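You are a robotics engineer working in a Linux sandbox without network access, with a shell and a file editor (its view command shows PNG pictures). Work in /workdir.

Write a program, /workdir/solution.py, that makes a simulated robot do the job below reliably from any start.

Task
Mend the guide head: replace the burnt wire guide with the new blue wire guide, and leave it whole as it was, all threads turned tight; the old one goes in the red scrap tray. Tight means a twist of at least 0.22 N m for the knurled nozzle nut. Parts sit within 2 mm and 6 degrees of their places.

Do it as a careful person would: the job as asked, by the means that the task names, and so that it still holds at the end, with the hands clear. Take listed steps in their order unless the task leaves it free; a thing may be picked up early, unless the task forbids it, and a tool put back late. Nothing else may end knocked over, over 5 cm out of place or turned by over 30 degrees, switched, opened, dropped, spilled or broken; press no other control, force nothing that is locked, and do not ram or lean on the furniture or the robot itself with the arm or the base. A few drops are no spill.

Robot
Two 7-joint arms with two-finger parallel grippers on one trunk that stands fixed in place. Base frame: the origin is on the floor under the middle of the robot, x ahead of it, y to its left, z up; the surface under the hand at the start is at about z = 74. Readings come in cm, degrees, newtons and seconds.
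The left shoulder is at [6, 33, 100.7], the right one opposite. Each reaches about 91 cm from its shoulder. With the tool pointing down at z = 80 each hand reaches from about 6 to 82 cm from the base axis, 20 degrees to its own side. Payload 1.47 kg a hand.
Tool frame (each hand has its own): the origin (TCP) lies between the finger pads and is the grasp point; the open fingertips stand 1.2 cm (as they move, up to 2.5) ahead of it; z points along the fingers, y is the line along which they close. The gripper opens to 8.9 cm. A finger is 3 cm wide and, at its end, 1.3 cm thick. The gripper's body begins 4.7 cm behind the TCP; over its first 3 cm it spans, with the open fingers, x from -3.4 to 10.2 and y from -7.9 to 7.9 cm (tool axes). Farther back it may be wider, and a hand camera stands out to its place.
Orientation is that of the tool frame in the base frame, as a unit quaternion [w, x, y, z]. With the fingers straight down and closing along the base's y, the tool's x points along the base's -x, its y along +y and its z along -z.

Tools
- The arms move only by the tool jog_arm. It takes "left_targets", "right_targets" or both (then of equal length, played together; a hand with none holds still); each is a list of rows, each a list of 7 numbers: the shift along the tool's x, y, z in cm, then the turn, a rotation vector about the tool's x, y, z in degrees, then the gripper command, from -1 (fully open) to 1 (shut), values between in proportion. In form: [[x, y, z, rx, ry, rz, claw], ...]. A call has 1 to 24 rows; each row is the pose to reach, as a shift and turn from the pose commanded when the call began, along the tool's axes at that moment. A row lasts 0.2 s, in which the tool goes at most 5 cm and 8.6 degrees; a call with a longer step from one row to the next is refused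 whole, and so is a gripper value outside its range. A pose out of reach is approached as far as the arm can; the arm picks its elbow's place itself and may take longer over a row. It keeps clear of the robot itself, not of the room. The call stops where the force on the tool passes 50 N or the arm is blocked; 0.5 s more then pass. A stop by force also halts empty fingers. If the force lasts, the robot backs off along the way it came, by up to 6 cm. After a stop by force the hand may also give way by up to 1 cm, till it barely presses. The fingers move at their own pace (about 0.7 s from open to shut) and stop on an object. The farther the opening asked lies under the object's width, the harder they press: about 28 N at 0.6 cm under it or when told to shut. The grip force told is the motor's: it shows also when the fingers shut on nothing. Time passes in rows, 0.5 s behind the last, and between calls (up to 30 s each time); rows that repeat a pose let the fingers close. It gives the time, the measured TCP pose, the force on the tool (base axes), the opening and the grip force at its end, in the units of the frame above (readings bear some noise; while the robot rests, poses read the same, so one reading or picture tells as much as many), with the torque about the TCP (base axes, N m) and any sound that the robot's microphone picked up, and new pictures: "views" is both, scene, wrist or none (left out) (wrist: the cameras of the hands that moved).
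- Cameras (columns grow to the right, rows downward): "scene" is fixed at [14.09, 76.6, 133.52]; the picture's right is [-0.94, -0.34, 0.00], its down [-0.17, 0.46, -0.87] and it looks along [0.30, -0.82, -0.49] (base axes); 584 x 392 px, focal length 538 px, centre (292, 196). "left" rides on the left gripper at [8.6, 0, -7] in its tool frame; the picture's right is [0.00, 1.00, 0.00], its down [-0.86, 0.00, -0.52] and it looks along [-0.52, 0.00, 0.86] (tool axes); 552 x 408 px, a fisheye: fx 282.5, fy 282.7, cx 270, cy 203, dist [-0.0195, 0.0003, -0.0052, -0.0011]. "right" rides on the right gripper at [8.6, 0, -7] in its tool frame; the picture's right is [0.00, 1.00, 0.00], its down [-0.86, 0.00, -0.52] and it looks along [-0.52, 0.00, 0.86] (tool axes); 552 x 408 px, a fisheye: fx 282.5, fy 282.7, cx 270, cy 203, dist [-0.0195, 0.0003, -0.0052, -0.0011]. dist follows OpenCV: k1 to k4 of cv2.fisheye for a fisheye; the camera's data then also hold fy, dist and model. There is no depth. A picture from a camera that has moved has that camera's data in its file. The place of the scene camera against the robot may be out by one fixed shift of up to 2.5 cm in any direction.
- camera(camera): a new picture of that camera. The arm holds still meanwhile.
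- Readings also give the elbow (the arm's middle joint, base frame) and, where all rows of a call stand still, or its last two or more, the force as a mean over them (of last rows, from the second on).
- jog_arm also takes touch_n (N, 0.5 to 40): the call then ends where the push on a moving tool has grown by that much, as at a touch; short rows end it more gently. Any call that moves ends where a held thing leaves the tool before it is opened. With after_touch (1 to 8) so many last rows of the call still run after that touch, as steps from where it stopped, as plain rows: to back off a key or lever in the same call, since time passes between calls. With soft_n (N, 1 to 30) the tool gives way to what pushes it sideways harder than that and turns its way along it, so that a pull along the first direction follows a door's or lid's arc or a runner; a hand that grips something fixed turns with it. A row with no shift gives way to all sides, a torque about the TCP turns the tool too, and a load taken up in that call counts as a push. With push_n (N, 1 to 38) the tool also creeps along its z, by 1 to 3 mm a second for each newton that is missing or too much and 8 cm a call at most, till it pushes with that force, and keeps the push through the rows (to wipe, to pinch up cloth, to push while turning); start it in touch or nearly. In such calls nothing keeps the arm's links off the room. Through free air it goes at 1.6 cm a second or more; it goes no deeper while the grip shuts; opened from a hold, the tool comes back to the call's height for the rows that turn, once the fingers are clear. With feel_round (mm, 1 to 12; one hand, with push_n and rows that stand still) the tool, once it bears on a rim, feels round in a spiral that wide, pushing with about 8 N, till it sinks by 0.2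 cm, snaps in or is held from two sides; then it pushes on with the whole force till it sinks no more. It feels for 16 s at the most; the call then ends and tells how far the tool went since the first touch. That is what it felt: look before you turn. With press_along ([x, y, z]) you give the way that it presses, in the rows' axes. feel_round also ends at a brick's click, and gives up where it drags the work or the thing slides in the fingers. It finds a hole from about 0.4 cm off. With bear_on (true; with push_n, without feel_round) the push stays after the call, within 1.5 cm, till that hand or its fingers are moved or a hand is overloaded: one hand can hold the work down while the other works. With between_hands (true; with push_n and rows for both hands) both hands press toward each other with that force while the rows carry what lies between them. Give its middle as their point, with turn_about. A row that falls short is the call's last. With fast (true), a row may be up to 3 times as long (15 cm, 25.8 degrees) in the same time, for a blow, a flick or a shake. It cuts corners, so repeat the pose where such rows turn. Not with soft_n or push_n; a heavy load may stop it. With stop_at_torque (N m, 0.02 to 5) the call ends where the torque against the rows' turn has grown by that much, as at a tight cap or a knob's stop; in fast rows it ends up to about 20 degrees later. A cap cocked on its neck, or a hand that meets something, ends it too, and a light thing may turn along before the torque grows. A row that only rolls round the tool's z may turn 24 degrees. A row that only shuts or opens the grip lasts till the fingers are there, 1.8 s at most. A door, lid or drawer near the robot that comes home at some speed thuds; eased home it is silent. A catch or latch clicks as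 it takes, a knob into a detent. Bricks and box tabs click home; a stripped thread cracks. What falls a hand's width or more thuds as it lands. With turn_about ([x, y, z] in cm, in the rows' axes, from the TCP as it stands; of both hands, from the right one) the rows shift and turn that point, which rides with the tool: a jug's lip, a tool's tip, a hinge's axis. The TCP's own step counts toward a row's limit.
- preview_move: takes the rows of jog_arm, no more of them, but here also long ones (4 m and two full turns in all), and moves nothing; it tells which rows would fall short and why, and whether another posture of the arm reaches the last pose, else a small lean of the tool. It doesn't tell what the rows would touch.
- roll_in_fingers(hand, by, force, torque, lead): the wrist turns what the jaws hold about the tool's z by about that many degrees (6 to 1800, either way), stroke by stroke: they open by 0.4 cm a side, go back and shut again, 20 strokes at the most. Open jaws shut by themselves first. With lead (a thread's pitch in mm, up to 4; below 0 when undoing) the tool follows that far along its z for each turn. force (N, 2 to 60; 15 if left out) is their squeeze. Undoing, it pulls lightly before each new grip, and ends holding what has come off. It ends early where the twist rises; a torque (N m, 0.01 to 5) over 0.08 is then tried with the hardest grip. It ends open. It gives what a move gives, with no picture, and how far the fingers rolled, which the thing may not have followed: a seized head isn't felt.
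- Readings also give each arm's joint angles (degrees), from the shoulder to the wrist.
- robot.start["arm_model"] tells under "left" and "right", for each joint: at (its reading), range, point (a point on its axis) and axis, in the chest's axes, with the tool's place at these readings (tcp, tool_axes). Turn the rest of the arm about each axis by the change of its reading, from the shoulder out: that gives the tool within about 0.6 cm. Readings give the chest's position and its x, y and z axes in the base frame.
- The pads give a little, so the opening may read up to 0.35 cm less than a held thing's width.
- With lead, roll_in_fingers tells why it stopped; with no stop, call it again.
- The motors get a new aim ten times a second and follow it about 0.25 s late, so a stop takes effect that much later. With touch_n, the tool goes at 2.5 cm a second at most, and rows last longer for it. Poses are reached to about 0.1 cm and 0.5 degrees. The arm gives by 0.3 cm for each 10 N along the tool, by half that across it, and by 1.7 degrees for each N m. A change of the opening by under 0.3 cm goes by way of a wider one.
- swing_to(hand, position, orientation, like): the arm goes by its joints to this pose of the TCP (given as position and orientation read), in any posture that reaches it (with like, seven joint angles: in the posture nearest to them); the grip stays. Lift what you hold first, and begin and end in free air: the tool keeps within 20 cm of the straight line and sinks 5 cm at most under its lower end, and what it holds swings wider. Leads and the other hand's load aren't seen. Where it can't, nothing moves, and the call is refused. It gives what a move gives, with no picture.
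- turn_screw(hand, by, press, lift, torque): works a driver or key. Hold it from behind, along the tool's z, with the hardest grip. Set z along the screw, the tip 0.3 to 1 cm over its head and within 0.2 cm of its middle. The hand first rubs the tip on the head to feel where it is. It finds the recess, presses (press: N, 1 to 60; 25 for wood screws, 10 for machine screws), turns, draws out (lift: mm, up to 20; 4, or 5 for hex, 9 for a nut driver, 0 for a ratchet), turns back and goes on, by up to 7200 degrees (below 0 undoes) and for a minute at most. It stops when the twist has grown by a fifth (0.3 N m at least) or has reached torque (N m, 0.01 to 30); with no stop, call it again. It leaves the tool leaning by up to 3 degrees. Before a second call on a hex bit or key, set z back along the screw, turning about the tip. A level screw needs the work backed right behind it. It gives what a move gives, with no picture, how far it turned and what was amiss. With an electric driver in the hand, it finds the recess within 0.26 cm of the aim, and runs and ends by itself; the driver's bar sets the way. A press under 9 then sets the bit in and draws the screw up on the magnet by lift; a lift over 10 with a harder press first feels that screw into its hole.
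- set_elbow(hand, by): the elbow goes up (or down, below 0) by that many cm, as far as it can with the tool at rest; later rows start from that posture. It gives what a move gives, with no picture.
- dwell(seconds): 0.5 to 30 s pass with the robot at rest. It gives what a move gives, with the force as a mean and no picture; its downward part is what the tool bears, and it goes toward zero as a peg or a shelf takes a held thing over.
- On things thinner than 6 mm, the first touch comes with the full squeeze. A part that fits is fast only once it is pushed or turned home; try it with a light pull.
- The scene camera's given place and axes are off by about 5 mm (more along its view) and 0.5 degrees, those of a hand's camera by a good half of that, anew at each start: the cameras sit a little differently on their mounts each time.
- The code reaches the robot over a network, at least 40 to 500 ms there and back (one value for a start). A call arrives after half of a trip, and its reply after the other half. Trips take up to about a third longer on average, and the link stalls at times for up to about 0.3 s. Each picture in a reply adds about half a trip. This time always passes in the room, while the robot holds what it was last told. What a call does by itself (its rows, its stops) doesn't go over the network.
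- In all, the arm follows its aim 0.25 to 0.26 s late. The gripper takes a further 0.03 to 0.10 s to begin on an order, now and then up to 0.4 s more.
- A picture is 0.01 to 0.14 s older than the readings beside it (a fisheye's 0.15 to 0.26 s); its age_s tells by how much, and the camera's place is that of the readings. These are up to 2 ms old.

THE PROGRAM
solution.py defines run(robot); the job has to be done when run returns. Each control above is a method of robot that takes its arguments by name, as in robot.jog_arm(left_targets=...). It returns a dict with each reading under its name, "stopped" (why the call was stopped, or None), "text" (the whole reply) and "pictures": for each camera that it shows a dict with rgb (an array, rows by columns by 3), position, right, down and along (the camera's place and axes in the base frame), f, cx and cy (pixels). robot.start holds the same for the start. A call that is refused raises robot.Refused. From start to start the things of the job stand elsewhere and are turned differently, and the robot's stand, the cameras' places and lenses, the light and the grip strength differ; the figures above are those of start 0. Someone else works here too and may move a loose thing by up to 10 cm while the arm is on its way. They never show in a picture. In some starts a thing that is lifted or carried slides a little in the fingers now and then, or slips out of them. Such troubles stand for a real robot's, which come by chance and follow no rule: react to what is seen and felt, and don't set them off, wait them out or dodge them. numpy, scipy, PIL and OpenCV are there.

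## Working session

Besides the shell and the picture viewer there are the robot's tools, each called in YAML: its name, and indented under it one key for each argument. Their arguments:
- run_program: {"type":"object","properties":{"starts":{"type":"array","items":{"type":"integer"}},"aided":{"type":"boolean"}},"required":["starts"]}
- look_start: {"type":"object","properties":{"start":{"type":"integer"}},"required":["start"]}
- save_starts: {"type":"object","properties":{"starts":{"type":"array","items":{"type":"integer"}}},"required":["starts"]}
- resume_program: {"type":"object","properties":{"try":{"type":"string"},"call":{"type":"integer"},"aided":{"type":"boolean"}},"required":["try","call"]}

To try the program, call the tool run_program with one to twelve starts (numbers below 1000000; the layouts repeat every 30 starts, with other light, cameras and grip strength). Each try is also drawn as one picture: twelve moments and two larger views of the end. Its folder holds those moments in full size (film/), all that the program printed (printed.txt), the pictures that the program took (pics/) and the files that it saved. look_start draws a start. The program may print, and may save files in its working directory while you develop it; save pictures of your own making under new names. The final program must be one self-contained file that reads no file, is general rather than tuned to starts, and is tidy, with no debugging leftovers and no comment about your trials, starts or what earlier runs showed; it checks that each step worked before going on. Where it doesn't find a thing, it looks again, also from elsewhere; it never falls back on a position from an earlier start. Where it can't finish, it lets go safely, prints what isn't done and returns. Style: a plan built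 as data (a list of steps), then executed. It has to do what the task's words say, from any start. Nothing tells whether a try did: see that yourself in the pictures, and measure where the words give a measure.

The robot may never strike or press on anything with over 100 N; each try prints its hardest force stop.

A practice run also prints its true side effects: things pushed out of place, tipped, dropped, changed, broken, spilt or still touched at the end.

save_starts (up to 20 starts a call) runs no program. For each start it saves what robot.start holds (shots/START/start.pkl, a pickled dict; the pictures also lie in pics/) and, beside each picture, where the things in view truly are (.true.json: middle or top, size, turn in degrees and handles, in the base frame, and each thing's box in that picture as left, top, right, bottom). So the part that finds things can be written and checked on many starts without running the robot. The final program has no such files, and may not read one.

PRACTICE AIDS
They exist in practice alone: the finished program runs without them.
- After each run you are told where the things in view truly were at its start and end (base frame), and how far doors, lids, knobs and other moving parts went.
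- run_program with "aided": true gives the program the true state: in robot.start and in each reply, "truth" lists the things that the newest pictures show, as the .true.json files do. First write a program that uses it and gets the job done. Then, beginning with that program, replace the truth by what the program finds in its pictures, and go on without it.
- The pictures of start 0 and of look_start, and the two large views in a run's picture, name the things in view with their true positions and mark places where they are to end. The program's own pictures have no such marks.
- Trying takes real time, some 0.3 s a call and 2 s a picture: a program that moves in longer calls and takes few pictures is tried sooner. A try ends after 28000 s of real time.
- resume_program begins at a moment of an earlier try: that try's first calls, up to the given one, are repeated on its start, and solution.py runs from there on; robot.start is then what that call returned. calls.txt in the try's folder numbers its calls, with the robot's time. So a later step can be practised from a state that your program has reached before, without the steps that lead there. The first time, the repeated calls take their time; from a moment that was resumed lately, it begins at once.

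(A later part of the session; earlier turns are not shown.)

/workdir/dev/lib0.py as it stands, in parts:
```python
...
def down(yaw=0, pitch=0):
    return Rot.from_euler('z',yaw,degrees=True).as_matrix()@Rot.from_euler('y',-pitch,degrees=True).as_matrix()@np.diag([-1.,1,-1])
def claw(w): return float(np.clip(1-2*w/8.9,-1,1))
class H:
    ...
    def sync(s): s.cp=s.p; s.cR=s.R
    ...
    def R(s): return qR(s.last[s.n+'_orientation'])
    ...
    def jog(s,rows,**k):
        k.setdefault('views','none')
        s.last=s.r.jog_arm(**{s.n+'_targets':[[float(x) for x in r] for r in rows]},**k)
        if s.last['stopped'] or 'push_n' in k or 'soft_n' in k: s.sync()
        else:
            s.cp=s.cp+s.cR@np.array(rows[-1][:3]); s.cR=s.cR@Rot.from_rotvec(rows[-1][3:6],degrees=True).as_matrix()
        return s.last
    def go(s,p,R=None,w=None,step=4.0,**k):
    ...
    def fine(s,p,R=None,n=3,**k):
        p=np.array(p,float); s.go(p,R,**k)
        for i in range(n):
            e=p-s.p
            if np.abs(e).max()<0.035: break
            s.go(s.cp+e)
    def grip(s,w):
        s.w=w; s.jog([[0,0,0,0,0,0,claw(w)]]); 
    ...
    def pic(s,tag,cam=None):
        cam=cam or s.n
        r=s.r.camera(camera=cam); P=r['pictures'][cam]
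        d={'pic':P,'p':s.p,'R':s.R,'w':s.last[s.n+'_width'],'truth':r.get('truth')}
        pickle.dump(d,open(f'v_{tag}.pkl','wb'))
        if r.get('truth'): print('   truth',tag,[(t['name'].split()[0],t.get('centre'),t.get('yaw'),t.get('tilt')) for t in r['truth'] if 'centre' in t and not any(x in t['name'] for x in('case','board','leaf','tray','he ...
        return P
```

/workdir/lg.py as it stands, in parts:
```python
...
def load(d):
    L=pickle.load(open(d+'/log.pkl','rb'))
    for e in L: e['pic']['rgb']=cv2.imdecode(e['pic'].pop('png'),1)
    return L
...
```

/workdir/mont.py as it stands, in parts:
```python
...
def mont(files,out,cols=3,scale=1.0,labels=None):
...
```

View /workdir/runs/010_start12/film.png

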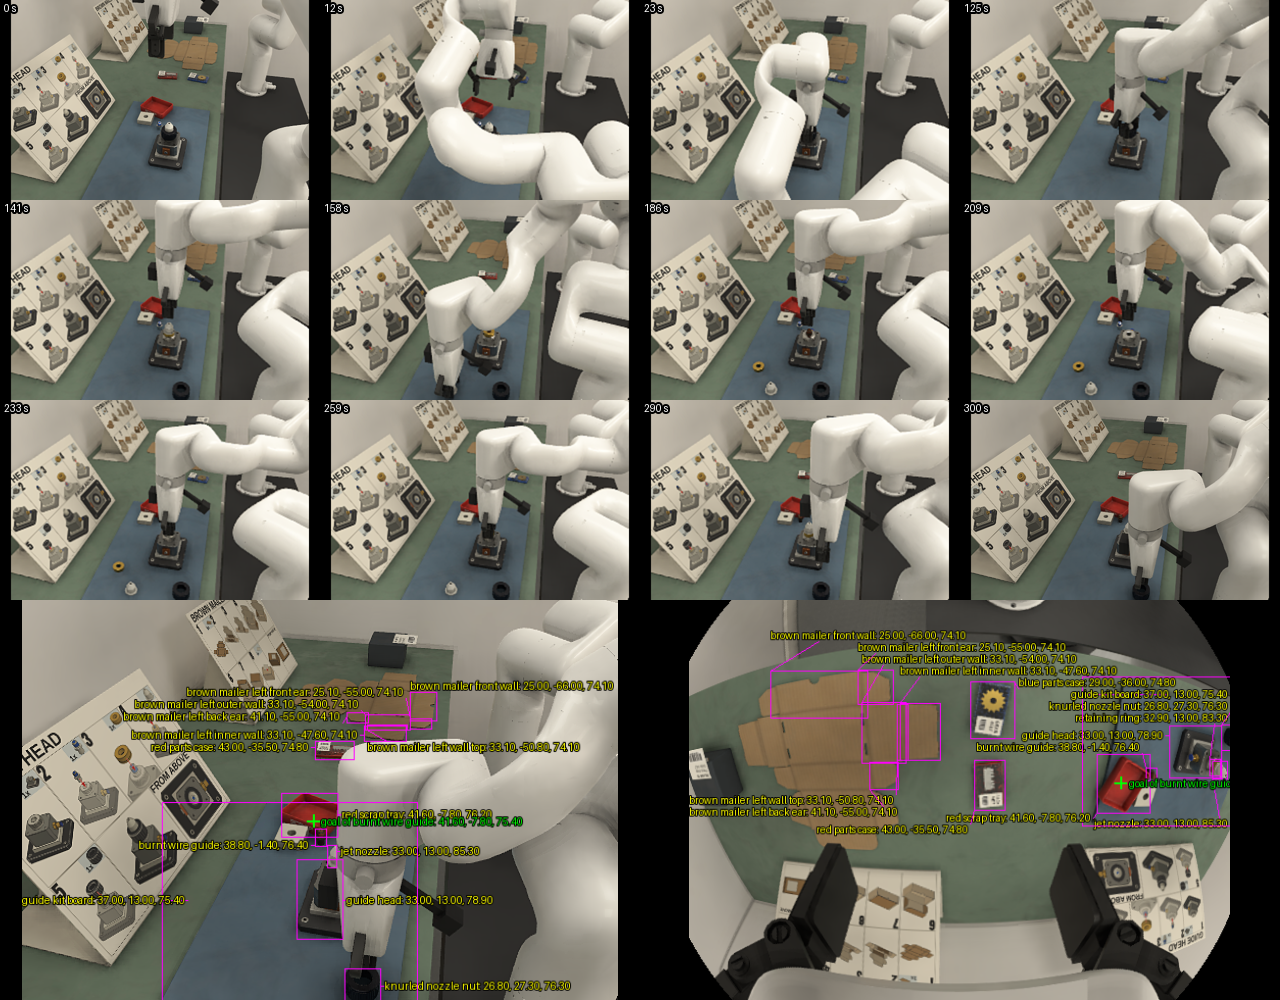

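```bash
cd /workdir/dev && cat > e1.py <<'E'
OUT=open('out.txt','w')
def print(*a): OUT.write(' '.join(str(x) for x in a)+'\n'); OUT.flush()
def short(h,tag):
    l=h.last; yaw=np.degrees(np.arctan2(-h.R[0,1],h.R[1,1]))
    ex=[x for x in l['text'].split('\n') if not x.startswith(('left_','right_','chest','time_s','truth')) and 'allow a turn' not in x]
    print(tag,l['time_s'],h.p,round(yaw,1),l['right_contact_force'],l['right_torque'],l['right_width'],[e[:150] for e in ex])
def run(robot):
    h=H(robot,'right',w=6.5); 
    h.fine([33,13,84.7],down(-123.8)); h.grip(0); short(h,'grip')
    print(h.last['text'])
    for i in range(8):
        h.jog([[0,0,0,0,0,-0.4,1]]*3); short(h,'undo')
    h.pic('a')
    for i in range(16):
        h.jog([[0,0,0,0,0,0.4,1]]*3); short(h,'do')
    print(h.last['text'])
    h.pic('b')
    h.jog([[0,0,0,0,0,1*i,1] for i in range(1,11)]); short(h,'do 10'); h.pic('c')
    h.jog([[0,0,0,0,0,-1*i,1] for i in range(1,21)]); short(h,'undo 20'); h.pic('d')
    try:
        h.jog([[0,0,-0.01*i,0,0,-20*i,1] for i in range(1,4)]); short(h,'undo 60'); h.pic('e')
    except robot.Refused as e: print('refused',e)
E
cat lib0.py e1.py | sed "s/'leaf','tray','head'/'leaf','tray'/" > ../solution.py
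```

```text
(no output)
```

resume_program:
  try: "008_start0"
  call: 222
  aided: true

```text
start 0: the program ran to its end; ended at 526 s after 37 calls; force stops 0; side effects: guide nut is still touched; picture: runs/011_start0/film.png
truly, at the start (base frame, cm): blue wire guide middle [41.0, 16.8, 76.4], turned -138.0 degrees; jet nozzle middle [33.0, 13.0, 85.3], turned -90.0 degrees; knurled nozzle nut middle [33.0, 13.0, 83.3], turned -90.0 degrees; red scrap tray top [53.6, -1.5, 75.2], turned -2.0 degrees; red scrap tray middle [53.7, -1.5, 76.0], turned -2.0 degrees; guide head middle [33.0, 13.0, 78.9], turned -90.0 degrees; guide kit board middle [37.0, 13.0, 75.4], turned -90.0 degrees; red parts case middle [43.0, -35.5, 74.8], turned 7.0 degrees; blue parts case middle [29.0, -36.0, 74.8], turned -8.0 degrees
truly, at the end (base frame, cm): blue wire guide middle [33.0, 13.1, 82.8], turned -138.0 degrees; retaining ring middle [32.2, -5.5, 75.5], turned -94.0 degrees; jet nozzle middle [33.0, 13.1, 84.9], turned 129.0 degrees; knurled nozzle nut middle [33.0, 13.0, 83.4], turned 178.0 degrees; burnt wire guide middle [57.1, -2.2, 75.6], turned -94.0 degrees; red scrap tray top [53.8, -1.5, 75.1], turned -1.0 degrees; guide head middle [33.0, 13.0, 78.9], turned -90.0 degrees; guide kit board middle [37.0, 13.0, 75.4], turned -90.0 degrees; red scrap tray middle [53.9, -1.5, 76.0], turned -1.0 degrees; guide head leaflet middle [75.1, 12.5, 87.3], turned -93.0 degrees
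truly, parts that move: brown mailer left inner wall turns from 90 (shut) to 0 (open) degrees: 0 at the start, 0 to 0 on the way, 0 at the end; brown mailer left wall top turns from 90 (shut) to 0 (open) degrees: 0 at the start, 0 to 0 on the way, 0 at the end
```

```bash
cd /workdir; d=$(ls -d runs/* | tail -1); grep -v '^left_' $d/out.txt | cut -c1-260
```

```text
grip 486.1 [32.92 12.92 84.68] -123.9 [0.0, -0.6, -0.2] [0.01, 0.02, -0.01] 4.56 []
time_s: 486.1
right_position: [32.92, 12.92, 84.68]
right_orientation: [-0.002, 0.883, 0.47, 0.003]
right_contact_force: [0.0, -0.6, -0.2]
right_mean force: [-0.31, 0.29, 0.01]
right_torque: [0.01, 0.02, -0.01]
right_width: 4.56
right_finger_force: 28.2
right_joint angles: [37.6, 21.5, 23.8, 112.1, -11.4, 48.4, 11.4]
right_elbow: [16.59, -22.25, 126.22]
right joints allow a turn about the tool's z of: [180.0, -210.0]
chest position: [-0.0, -0.0, 100.7]
chest axes: [[1.0, 0.0, 0.0], [0.0, 1.0, 0.0], [0.0, 0.0, 1.0]]
undo 487.3 [32.92 12.92 84.68] -123.5 [-0.4, 1.2, 0.2] [0.03, 0.03, 0.01] 4.56 []
undo 488.6 [32.92 12.92 84.68] -123.5 [-0.5, -0.3, 0.8] [0.0, 0.02, -0.04] 4.56 []
undo 489.8 [32.92 12.92 84.68] -123.0 [-2.4, -2.5, 1.6] [0.0, -0.01, -0.04] 4.52 []
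undo 491.1 [32.92 12.92 84.68] -122.5 [0.0, 0.2, -0.2] [0.0, 0.01, -0.01] 4.52 []
undo 492.4 [32.92 12.92 84.68] -122.1 [-0.6, -0.7, 0.2] [-0.02, -0.03, -0.03] 4.52 []
undo 493.6 [32.93 12.92 84.68] -121.6 [-0.3, 0.0, 0.4] [0.01, 0.01, -0.03] 4.52 []
undo 494.9 [32.93 12.92 84.68] -121.2 [-1.4, -0.5, 2.3] [-0.03, 0.02, -0.02] 4.52 []
undo 496.1 [32.93 12.92 84.68] -120.7 [-0.1, 0.1, 0.8] [-0.03, 0.01, -0.05] 4.52 []
   truth a [('blue', [33.0, 13.1, 82.8], -138.0, 0), ('retaining', [32.2, -5.5, 75.5], -94.0, 0), ('jet', [33.0, 13.0, 84.9], 129.0, 0), ('knurled', [33.0, 13.0, 83.3], 114.0, 0), ('burnt', [57.0, -2.4, 75.7], -97.0, 98), ('guide', [33.0, 13.0, 78.9], -90.0, 0
do 497.6 [32.93 12.92 84.68] -121.2 [-1.7, -2.5, 0.2] [-0.02, -0.01, 0.03] 4.52 []
do 498.9 [32.93 12.93 84.68] -121.6 [-1.3, -2.1, 0.7] [0.04, 0.0, 0.07] 4.52 []
do 500.1 [32.93 12.93 84.68] -122.1 [-2.8, -3.1, 2.4] [-0.04, 0.0, 0.04] 4.52 []
do 501.4 [32.93 12.93 84.68] -122.1 [-1.7, -3.0, 1.6] [-0.01, 0.0, 0.02] 4.52 []
do 502.7 [32.94 12.94 84.68] -122.5 [-1.5, -2.7, 1.5] [-0.02, 0.02, 0.05] 4.52 []
do 503.9 [32.93 12.94 84.68] -123.0 [-1.1, -3.3, 1.0] [0.0, 0.16, 0.02] 4.52 []
do 505.2 [32.95 12.96 84.7 ] -123.5 [-1.5, -2.3, 1.3] [-0.02, 0.02, 0.05] 4.52 []
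do 506.4 [32.95 12.95 84.7 ] -123.9 [-3.1, -2.3, 1.6] [-0.03, -0.01, 0.0] 4.52 []
do 507.7 [32.95 12.95 84.7 ] -124.3 [-2.3, -1.2, 0.9] [0.01, -0.02, 0.07] 4.52 []
do 508.9 [32.95 12.96 84.7 ] -124.7 [-3.4, -2.3, 0.7] [0.02, 0.01, 0.03] 4.52 []
do 510.2 [32.95 12.96 84.7 ] -125.0 [-2.3, -2.6, 0.8] [0.02, -0.03, 0.04] 4.52 []
do 511.4 [32.95 12.96 84.7 ] -125.4 [-2.2, -1.8, 0.6] [0.01, 0.0, 0.03] 4.52 []
do 512.7 [32.95 12.96 84.7 ] -125.7 [-2.1, -2.4, 0.3] [-0.02, 0.01, -0.01] 4.52 []
do 514.0 [32.95 12.97 84.7 ] -126.3 [-0.7, 0.2, 0.3] [0.02, -0.01, 0.06] 4.52 []
do 515.2 [32.95 12.97 84.7 ] -126.7 [1.4, 0.3, -0.2] [0.0, -0.01, 0.04] 4.52 []
do 516.5 [32.95 12.97 84.7 ] -127.2 [0.6, 0.4, 0.4] [0.01, 0.02, 0.01] 4.52 []
time_s: 516.5
right_position: [32.95, 12.97, 84.7]
right_orientation: [-0.002, 0.896, 0.445, 0.001]
right_contact_force: [0.6, 0.4, 0.4]
right_mean force: [-0.15, 0.19, -0.17]
right_torque: [0.01, 0.02, 0.01]
right_width: 4.52
right_finger_force: 27.3
right_joint angles: [38.0, 21.6, 23.3, 111.8, -10.9, 48.6, 14.3]
right_elbow: [16.96, -21.96, 126.17]
right joints allow a turn about the tool's z of: [170.0, -220.0]
chest position: [-0.0, -0.0, 100.7]
chest axes: [[1.0, 0.0, 0.0], [0.0, 1.0, 0.0], [0.0, 0.0, 1.0]]
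   truth b [('blue', [33.0, 13.1, 82.8], -138.0, 0), ('retaining', [32.2, -5.5, 75.5], -94.0, 0), ('jet', [33.0, 13.1, 84.9], 129.0, 0), ('knurled', [33.0, 13.0, 83.3], 108.0, 0), ('burnt', [57.1, -2.2, 75.6], -94.0, 98), ('guide', [33.0, 13.0, 78.9], -90.0, 0
do 10 519.4 [32.94 12.98 84.7 ] -137.1 [-2.6, -0.1, 1.0] [0.02, -0.02, 0.0] 4.52 []
   truth c [('blue', [33.0, 13.1, 82.8], -138.0, 0), ('retaining', [32.2, -5.5, 75.5], -94.0, 0), ('jet', [33.0, 13.1, 84.9], 129.0, 0), ('knurled', [33.0, 13.0, 83.3], 98.0, 0), ('burnt', [57.1, -2.2, 75.6], -94.0, 98), ('guide', [33.0, 13.0, 78.9], -90.0, 0)
undo 20 524.3 [32.97 12.97 84.7 ] -117.1 [0.2, -0.1, 3.7] [-0.01, 0.0, -0.04] 4.52 []
   truth d [('blue', [33.0, 13.1, 82.8], -138.0, 0), ('retaining', [32.2, -5.5, 75.5], -94.0, 0), ('jet', [33.0, 13.1, 84.9], 129.0, 0), ('knurled', [33.0, 13.0, 83.3], 118.0, 0), ('burnt', [57.1, -2.2, 75.6], -94.0, 98), ('guide', [33.0, 13.0, 78.9], -90.0, 0
undo 60 525.8 [33.07 12.95 84.7 ] -57.4 [-0.5, -0.4, 2.3] [-0.05, -0.02, -0.04] 4.52 []
   truth e [('blue', [33.0, 13.1, 82.8], -138.0, 0), ('retaining', [32.2, -5.5, 75.5], -94.0, 0), ('jet', [33.0, 13.1, 84.9], 129.0, 0), ('knurled', [33.0, 13.0, 83.4], 178.0, 0), ('burnt', [57.1, -2.2, 75.6], -94.0, 98), ('guide', [33.0, 13.0, 78.9], -90.0, 0
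```

```bash
cd /workdir/dev && cat > e1.py <<'E'
OUT=open('out.txt','w')
def print(*a): OUT.write(' '.join(str(x) for x in a)+'\n'); OUT.flush()
def yaw(h): return np.degrees(np.arctan2(-h.R[0,1],h.R[1,1]))
def short(h,tag):
    l=h.last
    ex=[x for x in l['text'].split('\n') if not x.startswith(('left_','right_','chest','time_s','truth')) and 'allow a turn' not in x]
    print(tag,l['time_s'],h.p,round(yaw(h),1),l['right_contact_force'],l['right_torque'],l['right_width'],[e[:120] for e in ex])
def tr(h,tag):
    T=h.r.camera(camera='right')['truth']; print('   ',tag,[(t['name'][:7],t['centre'],t['yaw'],t['tilt']) for t in T if t['name'] in('guide head','knurled nozzle nut')])
def run(robot):
    h=H(robot,'right',w=6.5); 
    h.go([33,13,95],down(-200+90));h.go([33,13,95],down(-220))
    h.fine([33,13,84.7]); h.grip(0); short(h,'grip'); tr(h,'')
    for sgn,n,st in((-1,10,0.5),(1,22,1.0),(-1,10,1.0)):
        S=[]
        for i in range(n):
            h.jog([[0,0,0,0,0,sgn*st,1]]*2); S.append((round(float(yaw(h)),1),h.last['right_torque'][2]))
        print(sgn,S); tr(h,'')
    short(h,'x')
    for k in range(5):
        h.jog([[0,0,-0.15*15*i/360,0,0,-15*i,1] for i in range(1,17)]); short(h,'stroke'); tr(h,'')
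        h.sync(); p=h.p
        h.go(p+[0,0,0.6],step=0.1,touch_n=4); short(h,'pull'); tr(h,'')
        if not h.last['stopped']: break
        h.go(p,w=5.6); h.jog([[0,0,0,0,0,20*i,claw(5.6)] for i in range(1,13)]); h.fine([33,13,p[2]]); h.grip(0); short(h,'regrip')
    h.go(h.p-[0,0,1],step=0.1,touch_n=4); short(h,'down')
    for k in range(6):
        h.jog([[0,0,0.15*15*i/360,0,0,15*i,1] for i in range(1,17)],stop_at_torque=0.12); short(h,'stroke'); tr(h,'')
        if h.last['stopped']: break
        p=h.p; h.go(p,w=5.6); h.jog([[0,0,0,0,0,-20*i,claw(5.6)] for i in range(1,13)]); h.fine([33,13,p[2]]); h.grip(0); short(h,'regrip')
    S=[]
    for i in range(10):
        h.jog([[0,0,0,0,0,1,1]]*2); S.append((round(float(yaw(h)),1),h.last['right_torque'][2]))
    print(S); tr(h,'')
E
cat lib0.py e1.py > ../solution.py
```

```text
(no output)
```

run_program:
  starts: [0]
  aided: true

```text
start 0: the program ran to its end; ended at 204 s after 151 calls; force stops 0; side effects: guide nut is still touched; picture: runs/012_start0/film.png
truly, at the start (base frame, cm): blue wire guide middle [41.0, 16.8, 76.4], turned -138.0 degrees; jet nozzle middle [33.0, 13.0, 85.3], turned -90.0 degrees; knurled nozzle nut middle [33.0, 13.0, 83.3], turned -90.0 degrees; red scrap tray top [53.6, -1.5, 75.2], turned -2.0 degrees; red scrap tray middle [53.7, -1.5, 76.0], turned -2.0 degrees; guide head middle [33.0, 13.0, 78.9], turned -90.0 degrees; guide kit board middle [37.0, 13.0, 75.4], turned -90.0 degrees; red parts case middle [43.0, -35.5, 74.8], turned 7.0 degrees; blue parts case middle [29.0, -36.0, 74.8], turned -8.0 degrees
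truly, at the end (base frame, cm): blue wire guide middle [41.0, 16.8, 76.4], turned -138.0 degrees; jet nozzle middle [33.0, 13.0, 85.3], turned -90.0 degrees; knurled nozzle nut middle [33.0, 13.0, 83.3], turned 14.0 degrees; red scrap tray top [53.6, -1.5, 75.2], turned -2.0 degrees; guide head middle [33.0, 13.0, 78.9], turned -90.0 degrees; guide kit board middle [37.0, 13.0, 75.4], turned -90.0 degrees; red scrap tray middle [53.8, -1.5, 76.0], turned -2.0 degrees; guide head leaflet middle [75.1, 12.5, 87.3], turned -93.0 degrees
```

```bash
cd /workdir; d=$(ls -d runs/* | tail -1); grep -v '^left_' $d/out.txt | cut -c1-460
```

```text
grip 13.5 [33.09 12.96 84.73] 140.1 [0.3, -3.9, 0.9] [0.26, -0.22, 0.09] 4.58 []
     [('knurled', [33.0, 13.0, 83.3], -90.0, 0), ('guide h', [33.0, 13.0, 78.9], -90.0, 0)]
-1 [(140.4, -0.18), (140.7, -0.14), (141.1, -0.2), (141.6, -0.16), (142.2, -0.15), (142.7, -0.06), (143.3, -0.06), (143.6, -0.08), (144.4, -0.06), (144.8, -0.11)]
     [('knurled', [33.0, 13.0, 83.3], -87.0, 0), ('guide h', [33.0, 13.0, 78.9], -90.0, 0)]
1 [(144.0, 0.09), (143.3, 0.1), (142.4, 0.14), (141.4, 0.18), (140.4, 0.18), (139.3, 0.2), (138.5, 0.27), (137.5, 0.22), (136.4, 0.27), (135.4, 0.2), (134.5, 0.19), (133.3, 0.37), (132.6, 0.22), (131.7, 0.3), (130.7, 0.31), (129.9, 0.43), (129.1, 0.41), (127.7, 0.46), (126.8, 0.28), (125.7, 0.4), (124.9, 0.44), (123.7, 0.39)]
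     [('knurled', [33.0, 13.0, 83.3], -102.0, 0), ('guide h', [33.0, 13.0, 78.9], -90.0, 0)]
-1 [(123.7, -0.3), (124.2, -0.3), (125.3, -0.27), (126.5, -0.23), (127.5, -0.27), (128.6, -0.24), (130.0, -0.06), (130.7, -0.18), (131.8, -0.15), (132.6, -0.18)]
     [('knurled', [33.0, 13.0, 83.3], -101.0, 0), ('guide h', [33.0, 13.0, 78.9], -90.0, 0)]
x 60.3 [33.06 12.97 84.9 ] 132.6 [-0.9, -0.4, 2.0] [-0.08, 0.12, -0.18] 4.55 []
stroke 64.4 [32.91 12.99 85.  ] 13.3 [-3.2, 2.6, 1.1] [-0.32, -0.12, 0.07] 4.44 []
     [('knurled', [33.0, 13.0, 83.3], 133.0, 0), ('guide h', [33.0, 13.0, 78.9], -90.0, 0)]
pull 66.0 [32.92 12.99 84.99] 13.3 [-2.5, -0.8, 3.0] [-0.34, -0.07, -0.01] 4.44 ['stopped in row 3 (right hand): the force on the tool changed by as much as was asked; the commanded pose now lies on the']
     [('knurled', [33.0, 13.0, 83.3], 133.0, 0), ('guide h', [33.0, 13.0, 78.9], -90.0, 0)]
regrip 76.8 [32.99 13.04 85.01] 133.2 [-0.2, -1.6, 2.0] [-0.31, 0.26, 0.02] 4.44 []
stroke 80.6 [33.   13.04 85.09] 13.4 [2.8, -2.3, 2.9] [0.3, 0.08, -0.04] 4.44 []
     [('knurled', [33.0, 13.0, 83.4], 13.0, 0), ('guide h', [33.0, 13.0, 78.9], -90.0, 0)]
pull 82.0 [32.99 13.04 85.09] 13.8 [1.5, -0.4, 1.4] [-0.49, -0.13, -0.04] 4.44 ['stopped in row 2 (right hand): the force on the tool changed by as much as was asked; the commanded pose now lies on the']
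     [('knurled', [33.0, 13.0, 83.4], 14.0, 0), ('guide h', [33.0, 13.0, 78.9], -90.0, 0)]
regrip 92.3 [32.97 13.06 85.16] 133.0 [2.5, 3.6, 0.6] [-0.07, 0.17, 0.01] 4.41 []
stroke 96.2 [33.03 13.03 85.24] 13.3 [1.4, 1.5, 2.0] [-0.04, 0.03, -0.04] 4.41 []
     [('knurled', [33.0, 13.0, 83.5], -107.0, 0), ('guide h', [33.0, 13.0, 78.9], -90.0, 0)]
pull 97.8 [33.03 13.03 85.25] 13.2 [2.9, 2.4, 0.7] [-0.05, -0.01, 0.01] 4.41 ['stopped in row 4 (right hand): the force on the tool changed by as much as was asked; the commanded pose now lies on the']
     [('knurled', [33.0, 13.0, 83.5], -107.0, 0), ('guide h', [33.0, 13.0, 78.9], -90.0, 0)]
regrip 108.3 [32.98 13.01 85.28] 133.0 [-3.0, -1.7, 0.0] [0.0, 0.0, 0.01] 4.43 []
stroke 112.2 [32.99 13.   85.38] 13.3 [-2.6, -0.8, 2.3] [-0.03, 0.01, 0.01] 4.43 []
     [('knurled', [33.0, 13.0, 83.6], 133.0, 0), ('guide h', [33.0, 13.0, 78.9], -90.0, 0)]
pull 114.0 [32.99 13.   85.38] 13.2 [-1.8, -0.4, 0.1] [0.0, 0.01, 0.01] 4.43 ['stopped in row 4 (right hand): the force on the tool changed by as much as was asked; the commanded pose now lies on the']
     [('knurled', [33.0, 13.0, 83.6], 133.0, 0), ('guide h', [33.0, 13.0, 78.9], -90.0, 0)]
regrip 124.4 [32.95 13.02 85.36] 133.0 [0.1, 1.1, -0.9] [0.03, 0.0, 0.01] 4.44 []
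stroke 128.2 [32.96 13.04 85.42] 13.0 [-0.8, 0.5, 0.3] [-0.01, -0.03, 0.01] 4.44 []
     [('knurled', [32.9, 13.0, 83.7], 13.0, 0), ('guide h', [33.0, 13.0, 78.9], -90.0, 0)]
pull 130.3 [32.97 12.96 86.05] 12.9 [-0.6, -0.2, -1.5] [0.01, -0.01, 0.0] 4.44 []
     [('knurled', [32.9, 13.0, 84.3], 13.0, 0), ('guide h', [33.0, 13.0, 78.9], -90.0, 0)]
down 132.8 [33.   13.02 85.44] 12.9 [0.8, 1.9, 0.6] [0.06, 0.0, 0.05] 4.44 ['stopped in row 8 (right hand): the force on the tool changed by as much as was asked; the commanded pose now lies on the']
stroke 136.7 [32.99 13.02 85.32] 132.7 [1.3, 7.3, -2.2] [-0.04, 0.02, 0.05] 4.44 []
     [('knurled', [33.0, 13.0, 83.6], 133.0, 0), ('guide h', [33.0, 13.0, 78.9], -90.0, 0)]
regrip 147.7 [32.99 13.   85.38] 13.2 [0.2, 0.8, 0.2] [-0.01, -0.04, -0.04] 4.42 []
stroke 151.5 [32.99 13.02 85.28] 133.0 [-3.4, -0.5, 1.4] [-0.01, -0.04, 0.05] 4.42 []
     [('knurled', [33.0, 13.0, 83.5], -107.0, 0), ('guide h', [33.0, 13.0, 78.9], -90.0, 0)]
regrip 161.7 [32.96 13.01 85.31] 13.0 [-0.4, 0.2, -0.5] [-0.01, -0.01, -0.03] 4.43 []
stroke 165.5 [32.99 12.98 85.22] 132.7 [0.3, 2.0, 1.0] [-0.36, 0.27, 0.06] 4.43 []
     [('knurled', [33.0, 13.0, 83.4], 12.0, 0), ('guide h', [33.0, 13.0, 78.9], -90.0, 0)]
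regrip 176.0 [33.03 13.02 85.22] 13.2 [-0.2, 2.1, 1.1] [-0.33, -0.14, -0.06] 4.43 []
stroke 180.0 [32.95 13.08 85.11] 132.9 [-2.9, -0.9, 1.9] [-0.28, 0.21, 0.03] 4.43 []
     [('knurled', [33.0, 13.0, 83.3], 132.0, 0), ('guide h', [33.0, 13.0, 78.9], -90.0, 0)]
regrip 190.3 [33.07 13.05 85.15] 13.0 [-0.3, 1.1, 0.1] [0.44, 0.17, -0.02] 4.43 []
stroke 192.7 [32.99 12.95 85.11] -98.0 [-0.8, 0.2, -0.3] [0.02, -0.12, -0.28] 4.43 ['stopped in row 9 (right hand): the torque grew by the amount asked; the commanded pose is now the measured one']
     [('knurled', [33.0, 13.0, 83.3], 22.0, 0), ('guide h', [33.0, 13.0, 78.9], -90.0, 0)]
[(-97.9, 0.3), (-98.9, 0.28), (-100.0, 0.27), (-100.9, 0.41), (-101.8, 0.28), (-102.7, 0.52), (-103.5, 0.29), (-104.5, 0.49), (-105.5, 0.51), (-106.5, 0.67)]
     [('knurled', [33.0, 13.0, 83.3], 14.0, 0), ('guide h', [33.0, 13.0, 78.9], -90.0, 0)]
```

```bash
cd /workdir; cat > dev/geo.py <<'E'
import numpy as np, cv2
from scipy.spatial.transform import Rotation as Rot
def project(P,X):
    A=np.array([P['right'],P['down'],P['along']]); q=(np.asarray(X,float)-P['position'])@A.T
    if 'dist' in P:
        r=np.hypot(q[...,0],q[...,1])+1e-9; t=np.arctan2(r,q[...,2]); k=P['dist']
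        d=t*(1+k[0]*t**2+k[1]*t**4+k[2]*t**6+k[3]*t**8)/r
    else: d=1/q[...,2]
    return np.stack([P['cx']+P['f']*q[...,0]*d,P['cy']+P.get('fy',P['f'])*q[...,1]*d],-1)
def rect(P,c,z,half,res):
    g=np.arange(-half,half+1e-6,res); X,Y=np.meshgrid(c[0]+g,c[1]+g)
    uv=project(P,np.stack([X,Y,np.full_like(X,z)],-1)).astype(np.float32)
    return cv2.remap(P['rgb'],uv[...,0],uv[...,1],cv2.INTER_CUBIC)
E
cat > t1.py <<'E'
import sys; sys.path.insert(0,'dev')
from geo import *; from lg import *
ims=[];lab=[]
for s in (2,5,9):
    L=load(f'runs/010_start{s}')
    for e in L[:6]:
        P=e['pic']; A=np.array([P['right'],P['down'],P['along']]).T
        if s==2: print(e['tag'],np.round(e['R'].T@(P['position']-e['p']),3),np.round((e['R'].T@A)[:,2],4))
    c=L[0]['truth']['guide']['centre']
    for e in L[1:6]:
        ims.append(Image.fromarray(rect(e['pic'],c,81.5,9,0.05))); lab.append(e['tag'])
mont(ims,'/tmp/m1.png',5,1,lab)
E
python3 t1.py
```

```text
survey [ 8.62  -0.104 -7.03 ] [-0.5165  0.0013  0.8563]
cal0 [ 8.6   -0.074 -7.03 ] [-5.166e-01  8.000e-04  8.563e-01]
cal1 [ 8.55   0.026 -7.078] [-0.5175 -0.0009  0.8557]
cal2 [ 8.639  0.066 -7.029] [-0.5181  0.0013  0.8553]
cal3 [ 8.604  0.024 -7.075] [-0.5169 -0.0011  0.8561]
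cal4 [ 8.575 -0.098 -7.044] [-0.5151  0.0021  0.8572]
```

View /tmp/m1.png

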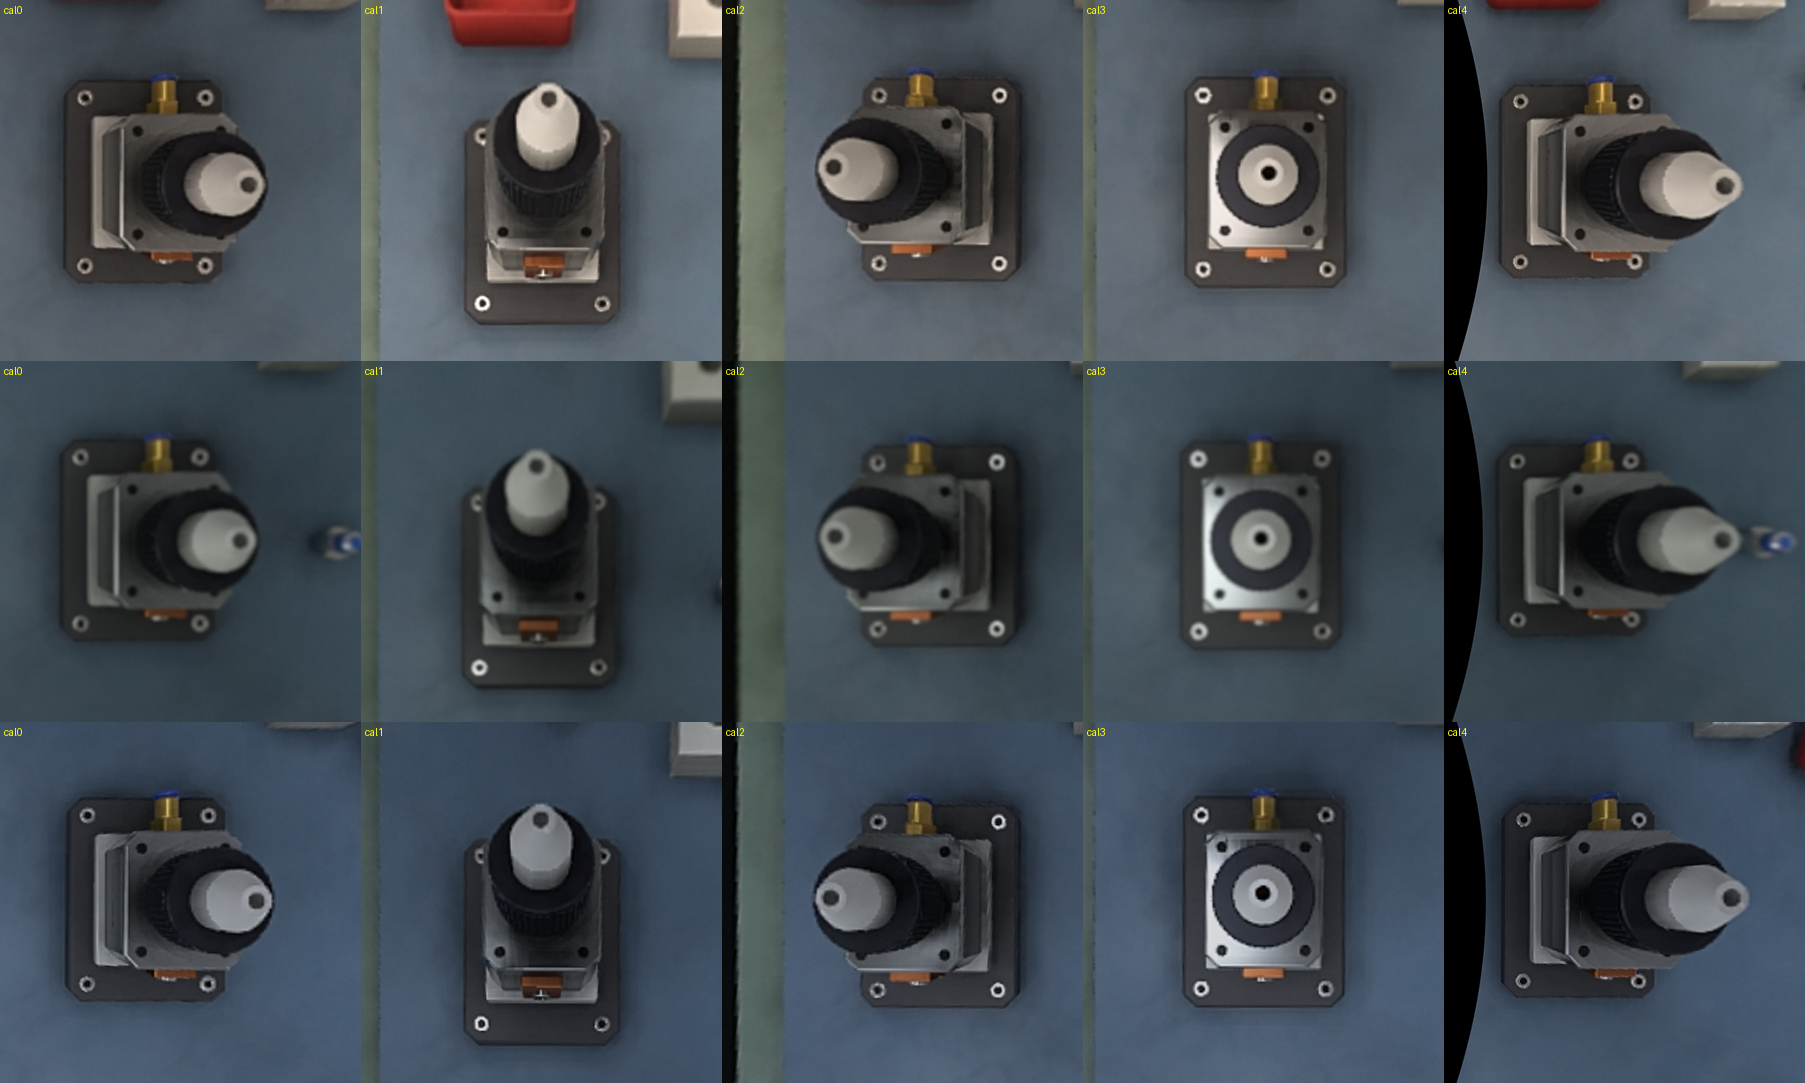

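```bash
cd /workdir; cat > t2.py <<'E'
import sys; sys.path.insert(0,'dev')
from geo import *; from lg import *
np.set_printoptions(precision=3,suppress=True,linewidth=200)
for s in (2,4,5,9,12):
    L=[e for e in load(f'runs/010_start{s}') if e['cam']!='scene']
    A=np.vstack([np.hstack([e['R'],np.eye(3)]) for e in L]); y=np.concatenate([e['pic']['position']-e['p'] for e in L])
    x=np.linalg.lstsq(A,y,rcond=None)[0]; r=(y-A@x).reshape(-1,3)
    M=np.array([Rot.from_matrix(e['R'].T@np.array([e['pic'][k] for k in('right','down','along')]).T).as_rotvec(degrees=True) for e in L])
    print(s,x,'rms',r.std(0),'max',np.abs(r).max(0),'rot',M.mean(0),M.std(0), [L[0]['pic'][k] for k in('f','cx','cy','fy')])
    if s==2:
        for e,q in list(zip(L,r))[:22]: print('   ',e['tag'],q,e['pic']['age_s'])
E
python3 t2.py
```

```text
2 [ 8.634  0.003 -6.933  0.01  -0.07   0.119] rms [0.019 0.02  0.02 ] max [0.059 0.091 0.07 ] rot [-24.365 -24.385  87.559] [0.048 0.052 0.046] [282.5, 270.0, 203.0, 282.7]
    survey [ 0.005 -0.037 -0.023] 0.203
    cal0 [ 0.025 -0.007 -0.023] 0.195
    cal1 [ 0.012 -0.015  0.025] 0.214
    cal2 [ 0.001  0.008 -0.024] 0.19
    cal3 [ 0.011 -0.007  0.003] 0.199
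    cal4 [ 0.007 -0.032  0.005] 0.215
    knurled_far [ 0.003 -0.043 -0.024] 0.199
    knurled_near [ 0.007 -0.032  0.003] 0.21
    knurled_at [-0.009 -0.014  0.   ] 0.19
    knurled_grip [-0.009 -0.01   0.   ] 0.201
    knurled_off [-0.009  0.002  0.029] 0.197
    knurled_lift [ 0.011  0.002 -0.011] 0.214
    knurled_up [ 0.011 -0.008  0.009] 0.194
    knurled_carried [ 0.033 -0.032  0.   ] 0.217
    knurled_low [-0.024 -0.017  0.   ] 0.206
    knurled_parked [ 0.028 -0.012 -0.012] 0.201
    jet_far [-0.042  0.024  0.005] 0.199
    jet_near [0.038 0.017 0.025] 0.199
    jet_at [ 0.004  0.005 -0.003] 0.212
    jet_grip [ 0.005 -0.013 -0.003] 0.193
    jet_lift [-0.015  0.007 -0.043] 0.196
    jet_up [ 0.014  0.018 -0.003] 0.196
4 [ 8.627  0.002 -6.974  0.001 -0.08   0.083] rms [0.02  0.024 0.019] max [0.082 0.074 0.043] rot [-24.456 -24.431  87.625] [0.059 0.052 0.047] [282.5, 270.0, 203.0, 282.7]
5 [ 8.614  0.005 -6.954 -0.099 -0.027  0.115] rms [0.017 0.018 0.017] max [0.039 0.054 0.047] rot [-24.414 -24.414  87.605] [0.047 0.042 0.039] [282.5, 270.0, 203.0, 282.7]
9 [ 8.613  0.001 -7.025  0.062 -0.043  0.036] rms [0.024 0.02  0.026] max [0.089 0.064 0.141] rot [-24.42  -24.423  87.543] [0.05  0.051 0.039] [282.5, 270.0, 203.0, 282.7]
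12 [ 8.616  0.    -6.962 -0.071 -0.072 -0.047] rms [0.015 0.016 0.017] max [0.039 0.035 0.045] rot [-24.402 -24.424  87.594] [0.046 0.044 0.043] [282.5, 270.0, 203.0, 282.7]
```

```bash
cd /workdir; cat >> dev/geo.py <<'E'
def template(steps,res,blur=0.05):
    n=int(round(steps[-1][0]/res)); g=np.arange(-n-6,n+7)*res; r=np.hypot(*np.meshgrid(g,g))
    t=np.full(r.shape,float(steps[-1][1]))
    for rad,v in steps[::-1][1:]: t+=(v-t)*np.clip((rad-r)/res+0.5,0,1)
    t=cv2.GaussianBlur(t,(0,0),blur/res)[6:-6,6:-6].astype(np.float32)
    return t,(r[6:-6,6:-6]<=steps[-1][0]).astype(np.float32)
def spot(P,X,steps,search,res=0.03):
    t,m=template(steps,res); half=(t.shape[0]//2+int(search/res))*res
    im=rect(P,X,X[2],half,res).astype(np.float32).mean(2)
    s=np.nan_to_num(cv2.matchTemplate(im,t,cv2.TM_CCOEFF_NORMED,mask=m),posinf=0,neginf=0)
    i,j=np.unravel_index(s[1:-1,1:-1].argmax(),(s.shape[0]-2,s.shape[1]-2)); i+=1;j+=1
    dx=0.5*(s[i,j-1]-s[i,j+1])/(s[i,j-1]-2*s[i,j]+s[i,j+1]); dy=0.5*(s[i-1,j]-s[i+1,j])/(s[i-1,j]-2*s[i,j]+s[i+1,j])
    c=(s.shape[0]-1)/2
    Y=np.array(X)+[(j+dx-c)*res,(i+dy-c)*res,0]
    return project(P,Y),s[i,j]
def corrected(P,d):
    A=np.array([P['right'],P['down'],P['along']]).T; Q=dict(P); Q['position']=P['position']+A@d[:3]
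    B=A@Rot.from_rotvec(d[3:6],degrees=True).as_matrix(); Q['right'],Q['down'],Q['along']=B.T
    return Q
E
cat > t3.py <<'E'
import sys; sys.path.insert(0,'dev')
from geo import *; from lg import *
from scipy.optimize import least_squares
np.set_printoptions(precision=3,suppress=True,linewidth=200)
ST={'s':[(0.2,0),(0.46,1),(0.68,0.1)],'h':[(0.27,0),(0.5,1)],'o':[(0.3,0),(0.52,1)]}
def feats(g):
    F=[('s',np.array([a*g[0],b*g[1],g[2]])) for a in(-1,1) for b in(-1,1)]+[('h',np.array([a*g[3],b*g[4],g[5]])) for a in(-1,1) for b in(-1,1)]+[('o',np.array([0,0,g[6]]))]
    return F
g=np.array([4.0,5.5,76.3,2.1,2.6,81.2,86.7])
runs=[[e for e in load(f'runs/010_start{s}') if e['cam']!='scene' and e['tag'] in('survey','cal0','cal1','cal2','cal3','cal4')] for s in(1,2,4,5,9,12)]
D=np.zeros((6,9))
for it,search in enumerate((0.9,0.5,0.3)):
    obs=[]
    for k,L in enumerate(runs):
        c=np.array(L[0]['truth']['guide']['centre'])*[1,1,0]
        for e in L:
            P=corrected(e['pic'],D[k])
            for i,(kind,X) in enumerate(feats(g)):
                uv,sc=spot(P,c+X+D[k,6:],ST[kind],search)
                if sc>0.7: obs.append((k,e,i,uv,sc,c))
    def res(x):
        F=feats(x[:7]); D=x[7:].reshape(6,9)
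        return np.concatenate([project(corrected(e['pic'],D[k]),c+F[i][1]+D[k,6:])-uv for k,e,i,uv,sc,c in obs]+[D[:,6:].ravel()*3,[(x[6]-86.7)*100]])
    r=least_squares(res,np.r_[g,D.ravel()],loss='soft_l1',f_scale=0.4); g=r.x[:7]; D=r.x[7:].reshape(6,9)
    R=r.fun[:2*len(obs)].reshape(-1,2); print(len(obs),g,np.median(np.hypot(*R.T)),np.percentile(np.hypot(*R.T),[75,90,97]))
print(D)
for kind,ii in(('s',range(4)),('h',range(4,8)),('o',[8])):
    m=np.array([o[2] in ii for o in obs]); print(kind,m.sum(),np.percentile(np.hypot(*R[m].T),[50,90]),np.percentile([o[4] for o in obs if o[2] in ii],[10,50,90]))
for t in ('survey','cal0','cal1','cal2','cal3','cal4'):
    m=np.array([o[1]['tag']==t for o in obs]); print(t,m.sum(),R[m].mean(0),R[m].std(0))
E
python3 t3.py
```

```text
270 [ 3.808  5.312 76.443  2.104  2.598 81.214 86.7  ] 0.2652040324447909 [0.414 0.607 0.773]
270 [ 3.808  5.312 76.442  2.104  2.599 81.214 86.7  ] 0.26838950490910285 [0.416 0.607 0.768]
269 [ 3.808  5.312 76.442  2.104  2.599 81.213 86.7  ] 0.2671740034912442 [0.405 0.594 0.774]
[[ 0.098 -0.154 -0.447  0.192  0.189 -0.128 -0.05   0.007  0.001]
 [-0.235 -0.062  0.067 -0.054  0.142  0.061 -0.001 -0.062  0.039]
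 [ 0.149  0.017 -0.044 -0.273 -0.047 -0.152  0.026 -0.046  0.026]
 [ 0.02  -0.066 -0.143 -0.412  0.078 -0.1   -0.113 -0.006  0.034]
 [ 0.148 -0.202  0.102 -0.055 -0.187  0.09   0.084 -0.032  0.015]
 [-0.171 -0.161  0.193 -0.148  0.185 -0.119 -0.047 -0.036 -0.24 ]]
s 137 [0.267 0.573] [0.814 0.872 0.95 ]
h 96 [0.267 0.59 ] [0.927 0.97  0.983]
o 36 [0.269 0.626] [0.965 0.977 0.982]
survey 54 [-0.083 -0.039] [0.201 0.196]
cal0 42 [-0.    0.08] [0.152 0.347]
cal1 36 [ 0.081 -0.031] [0.441 0.314]
cal2 41 [-0.     0.001] [0.244 0.235]
cal3 54 [0.039 0.014] [0.346 0.183]
cal4 42 [0.011 0.022] [0.191 0.159]
```

```bash
cd /workdir; cat >> t3.py <<'E'
def fit(name,fn,n,prior):
    out=[];rr=[]
    for k in range(6):
        O=[o for o in obs if o[0]==k]; F=feats(g)
        def res(x): return np.concatenate([project(fn(e,x),c+F[i][1]+x[6:9])-uv for _,e,i,uv,sc,c in O]+[x[6:9]*0.3,x[9:]*prior])
        r=least_squares(res,np.r_[D[k],np.zeros(n)],loss='soft_l1',f_scale=0.4); out.append(r.x); rr.append(r.fun[:2*len(O)].reshape(-1,2))
    print(name,[round(float(np.median(np.hypot(*r.T))),3) for r in rr]); print(np.array(out)[:,6:] if n<8 else '')
def f1(e,x):
    Q=corrected(e['pic'],x); Q['f']=Q['f']+x[9]; Q['fy']=Q['fy']+x[9]; Q['cx']=Q['cx']+x[10]; Q['cy']=Q['cy']+x[11]; return Q
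fit('intr',f1,3,0.05)
def f2(e,x):
    Q=corrected(e['pic'],x); R=Rot.from_rotvec([x[9],x[10],x[11]],degrees=True).as_matrix()
    for k in('right','down','along'): Q[k]=R@Q[k]
    return Q
fit('baserot',f2,3,0.05)
def f3(e,x):
    Q=corrected(e['pic'],x); i=['survey','cal0','cal1','cal2','cal3','cal4'].index(e['tag']); Q['position']=Q['position']+x[9+3*i:12+3*i]; return Q
fit('perview',f3,18,2)
for e in runs[1]:
    M=np.array([e['pic'][k] for k in('right','down','along')]).T; A0=Rot.from_rotvec([-24.4,-24.4,87.6],degrees=True).as_matrix()
    print(e['tag'],Rot.from_matrix(M@(e['R']@A0).T).as_rotvec(degrees=True))
E
python3 t3.py | tail -23
```

```text
cal4 42 [0.011 0.022] [0.191 0.159]
intr [0.225, 0.296, 0.285, 0.348, 0.163, 0.302]
[[-0.05   0.007  0.004 -0.238 -0.611 -1.088]
 [-0.002 -0.063  0.045 -0.688  1.291 -0.099]
 [ 0.026 -0.051  0.028  0.33   5.21   1.896]
 [-0.113 -0.006  0.034  1.421  0.195  0.075]
 [ 0.084 -0.032  0.015  0.47   1.255 -0.189]
 [-0.045 -0.035 -0.246  0.276  2.036 -0.952]]
baserot [0.246, 0.256, 0.268, 0.298, 0.153, 0.246]
[[-0.065  0.006  0.001 -0.003  0.036 -0.001]
 [-0.008 -0.087  0.039 -0.058  0.032 -0.155]
 [ 0.033 -0.097  0.026 -0.146 -0.026  0.103]
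 [-0.074 -0.004  0.037 -0.011 -0.121  0.242]
 [ 0.097 -0.049  0.015 -0.051 -0.034  0.005]
 [-0.004 -0.067 -0.243 -0.065 -0.082 -0.331]]
perview [0.136, 0.148, 0.191, 0.246, 0.143, 0.169]

survey [0.064 0.038 0.049]
cal0 [0.042 0.033 0.035]
cal1 [-0.031  0.11   0.093]
cal2 [-0.043  0.065  0.094]
cal3 [ 0.012  0.056 -0.009]
cal4 [0.032 0.131 0.136]
```

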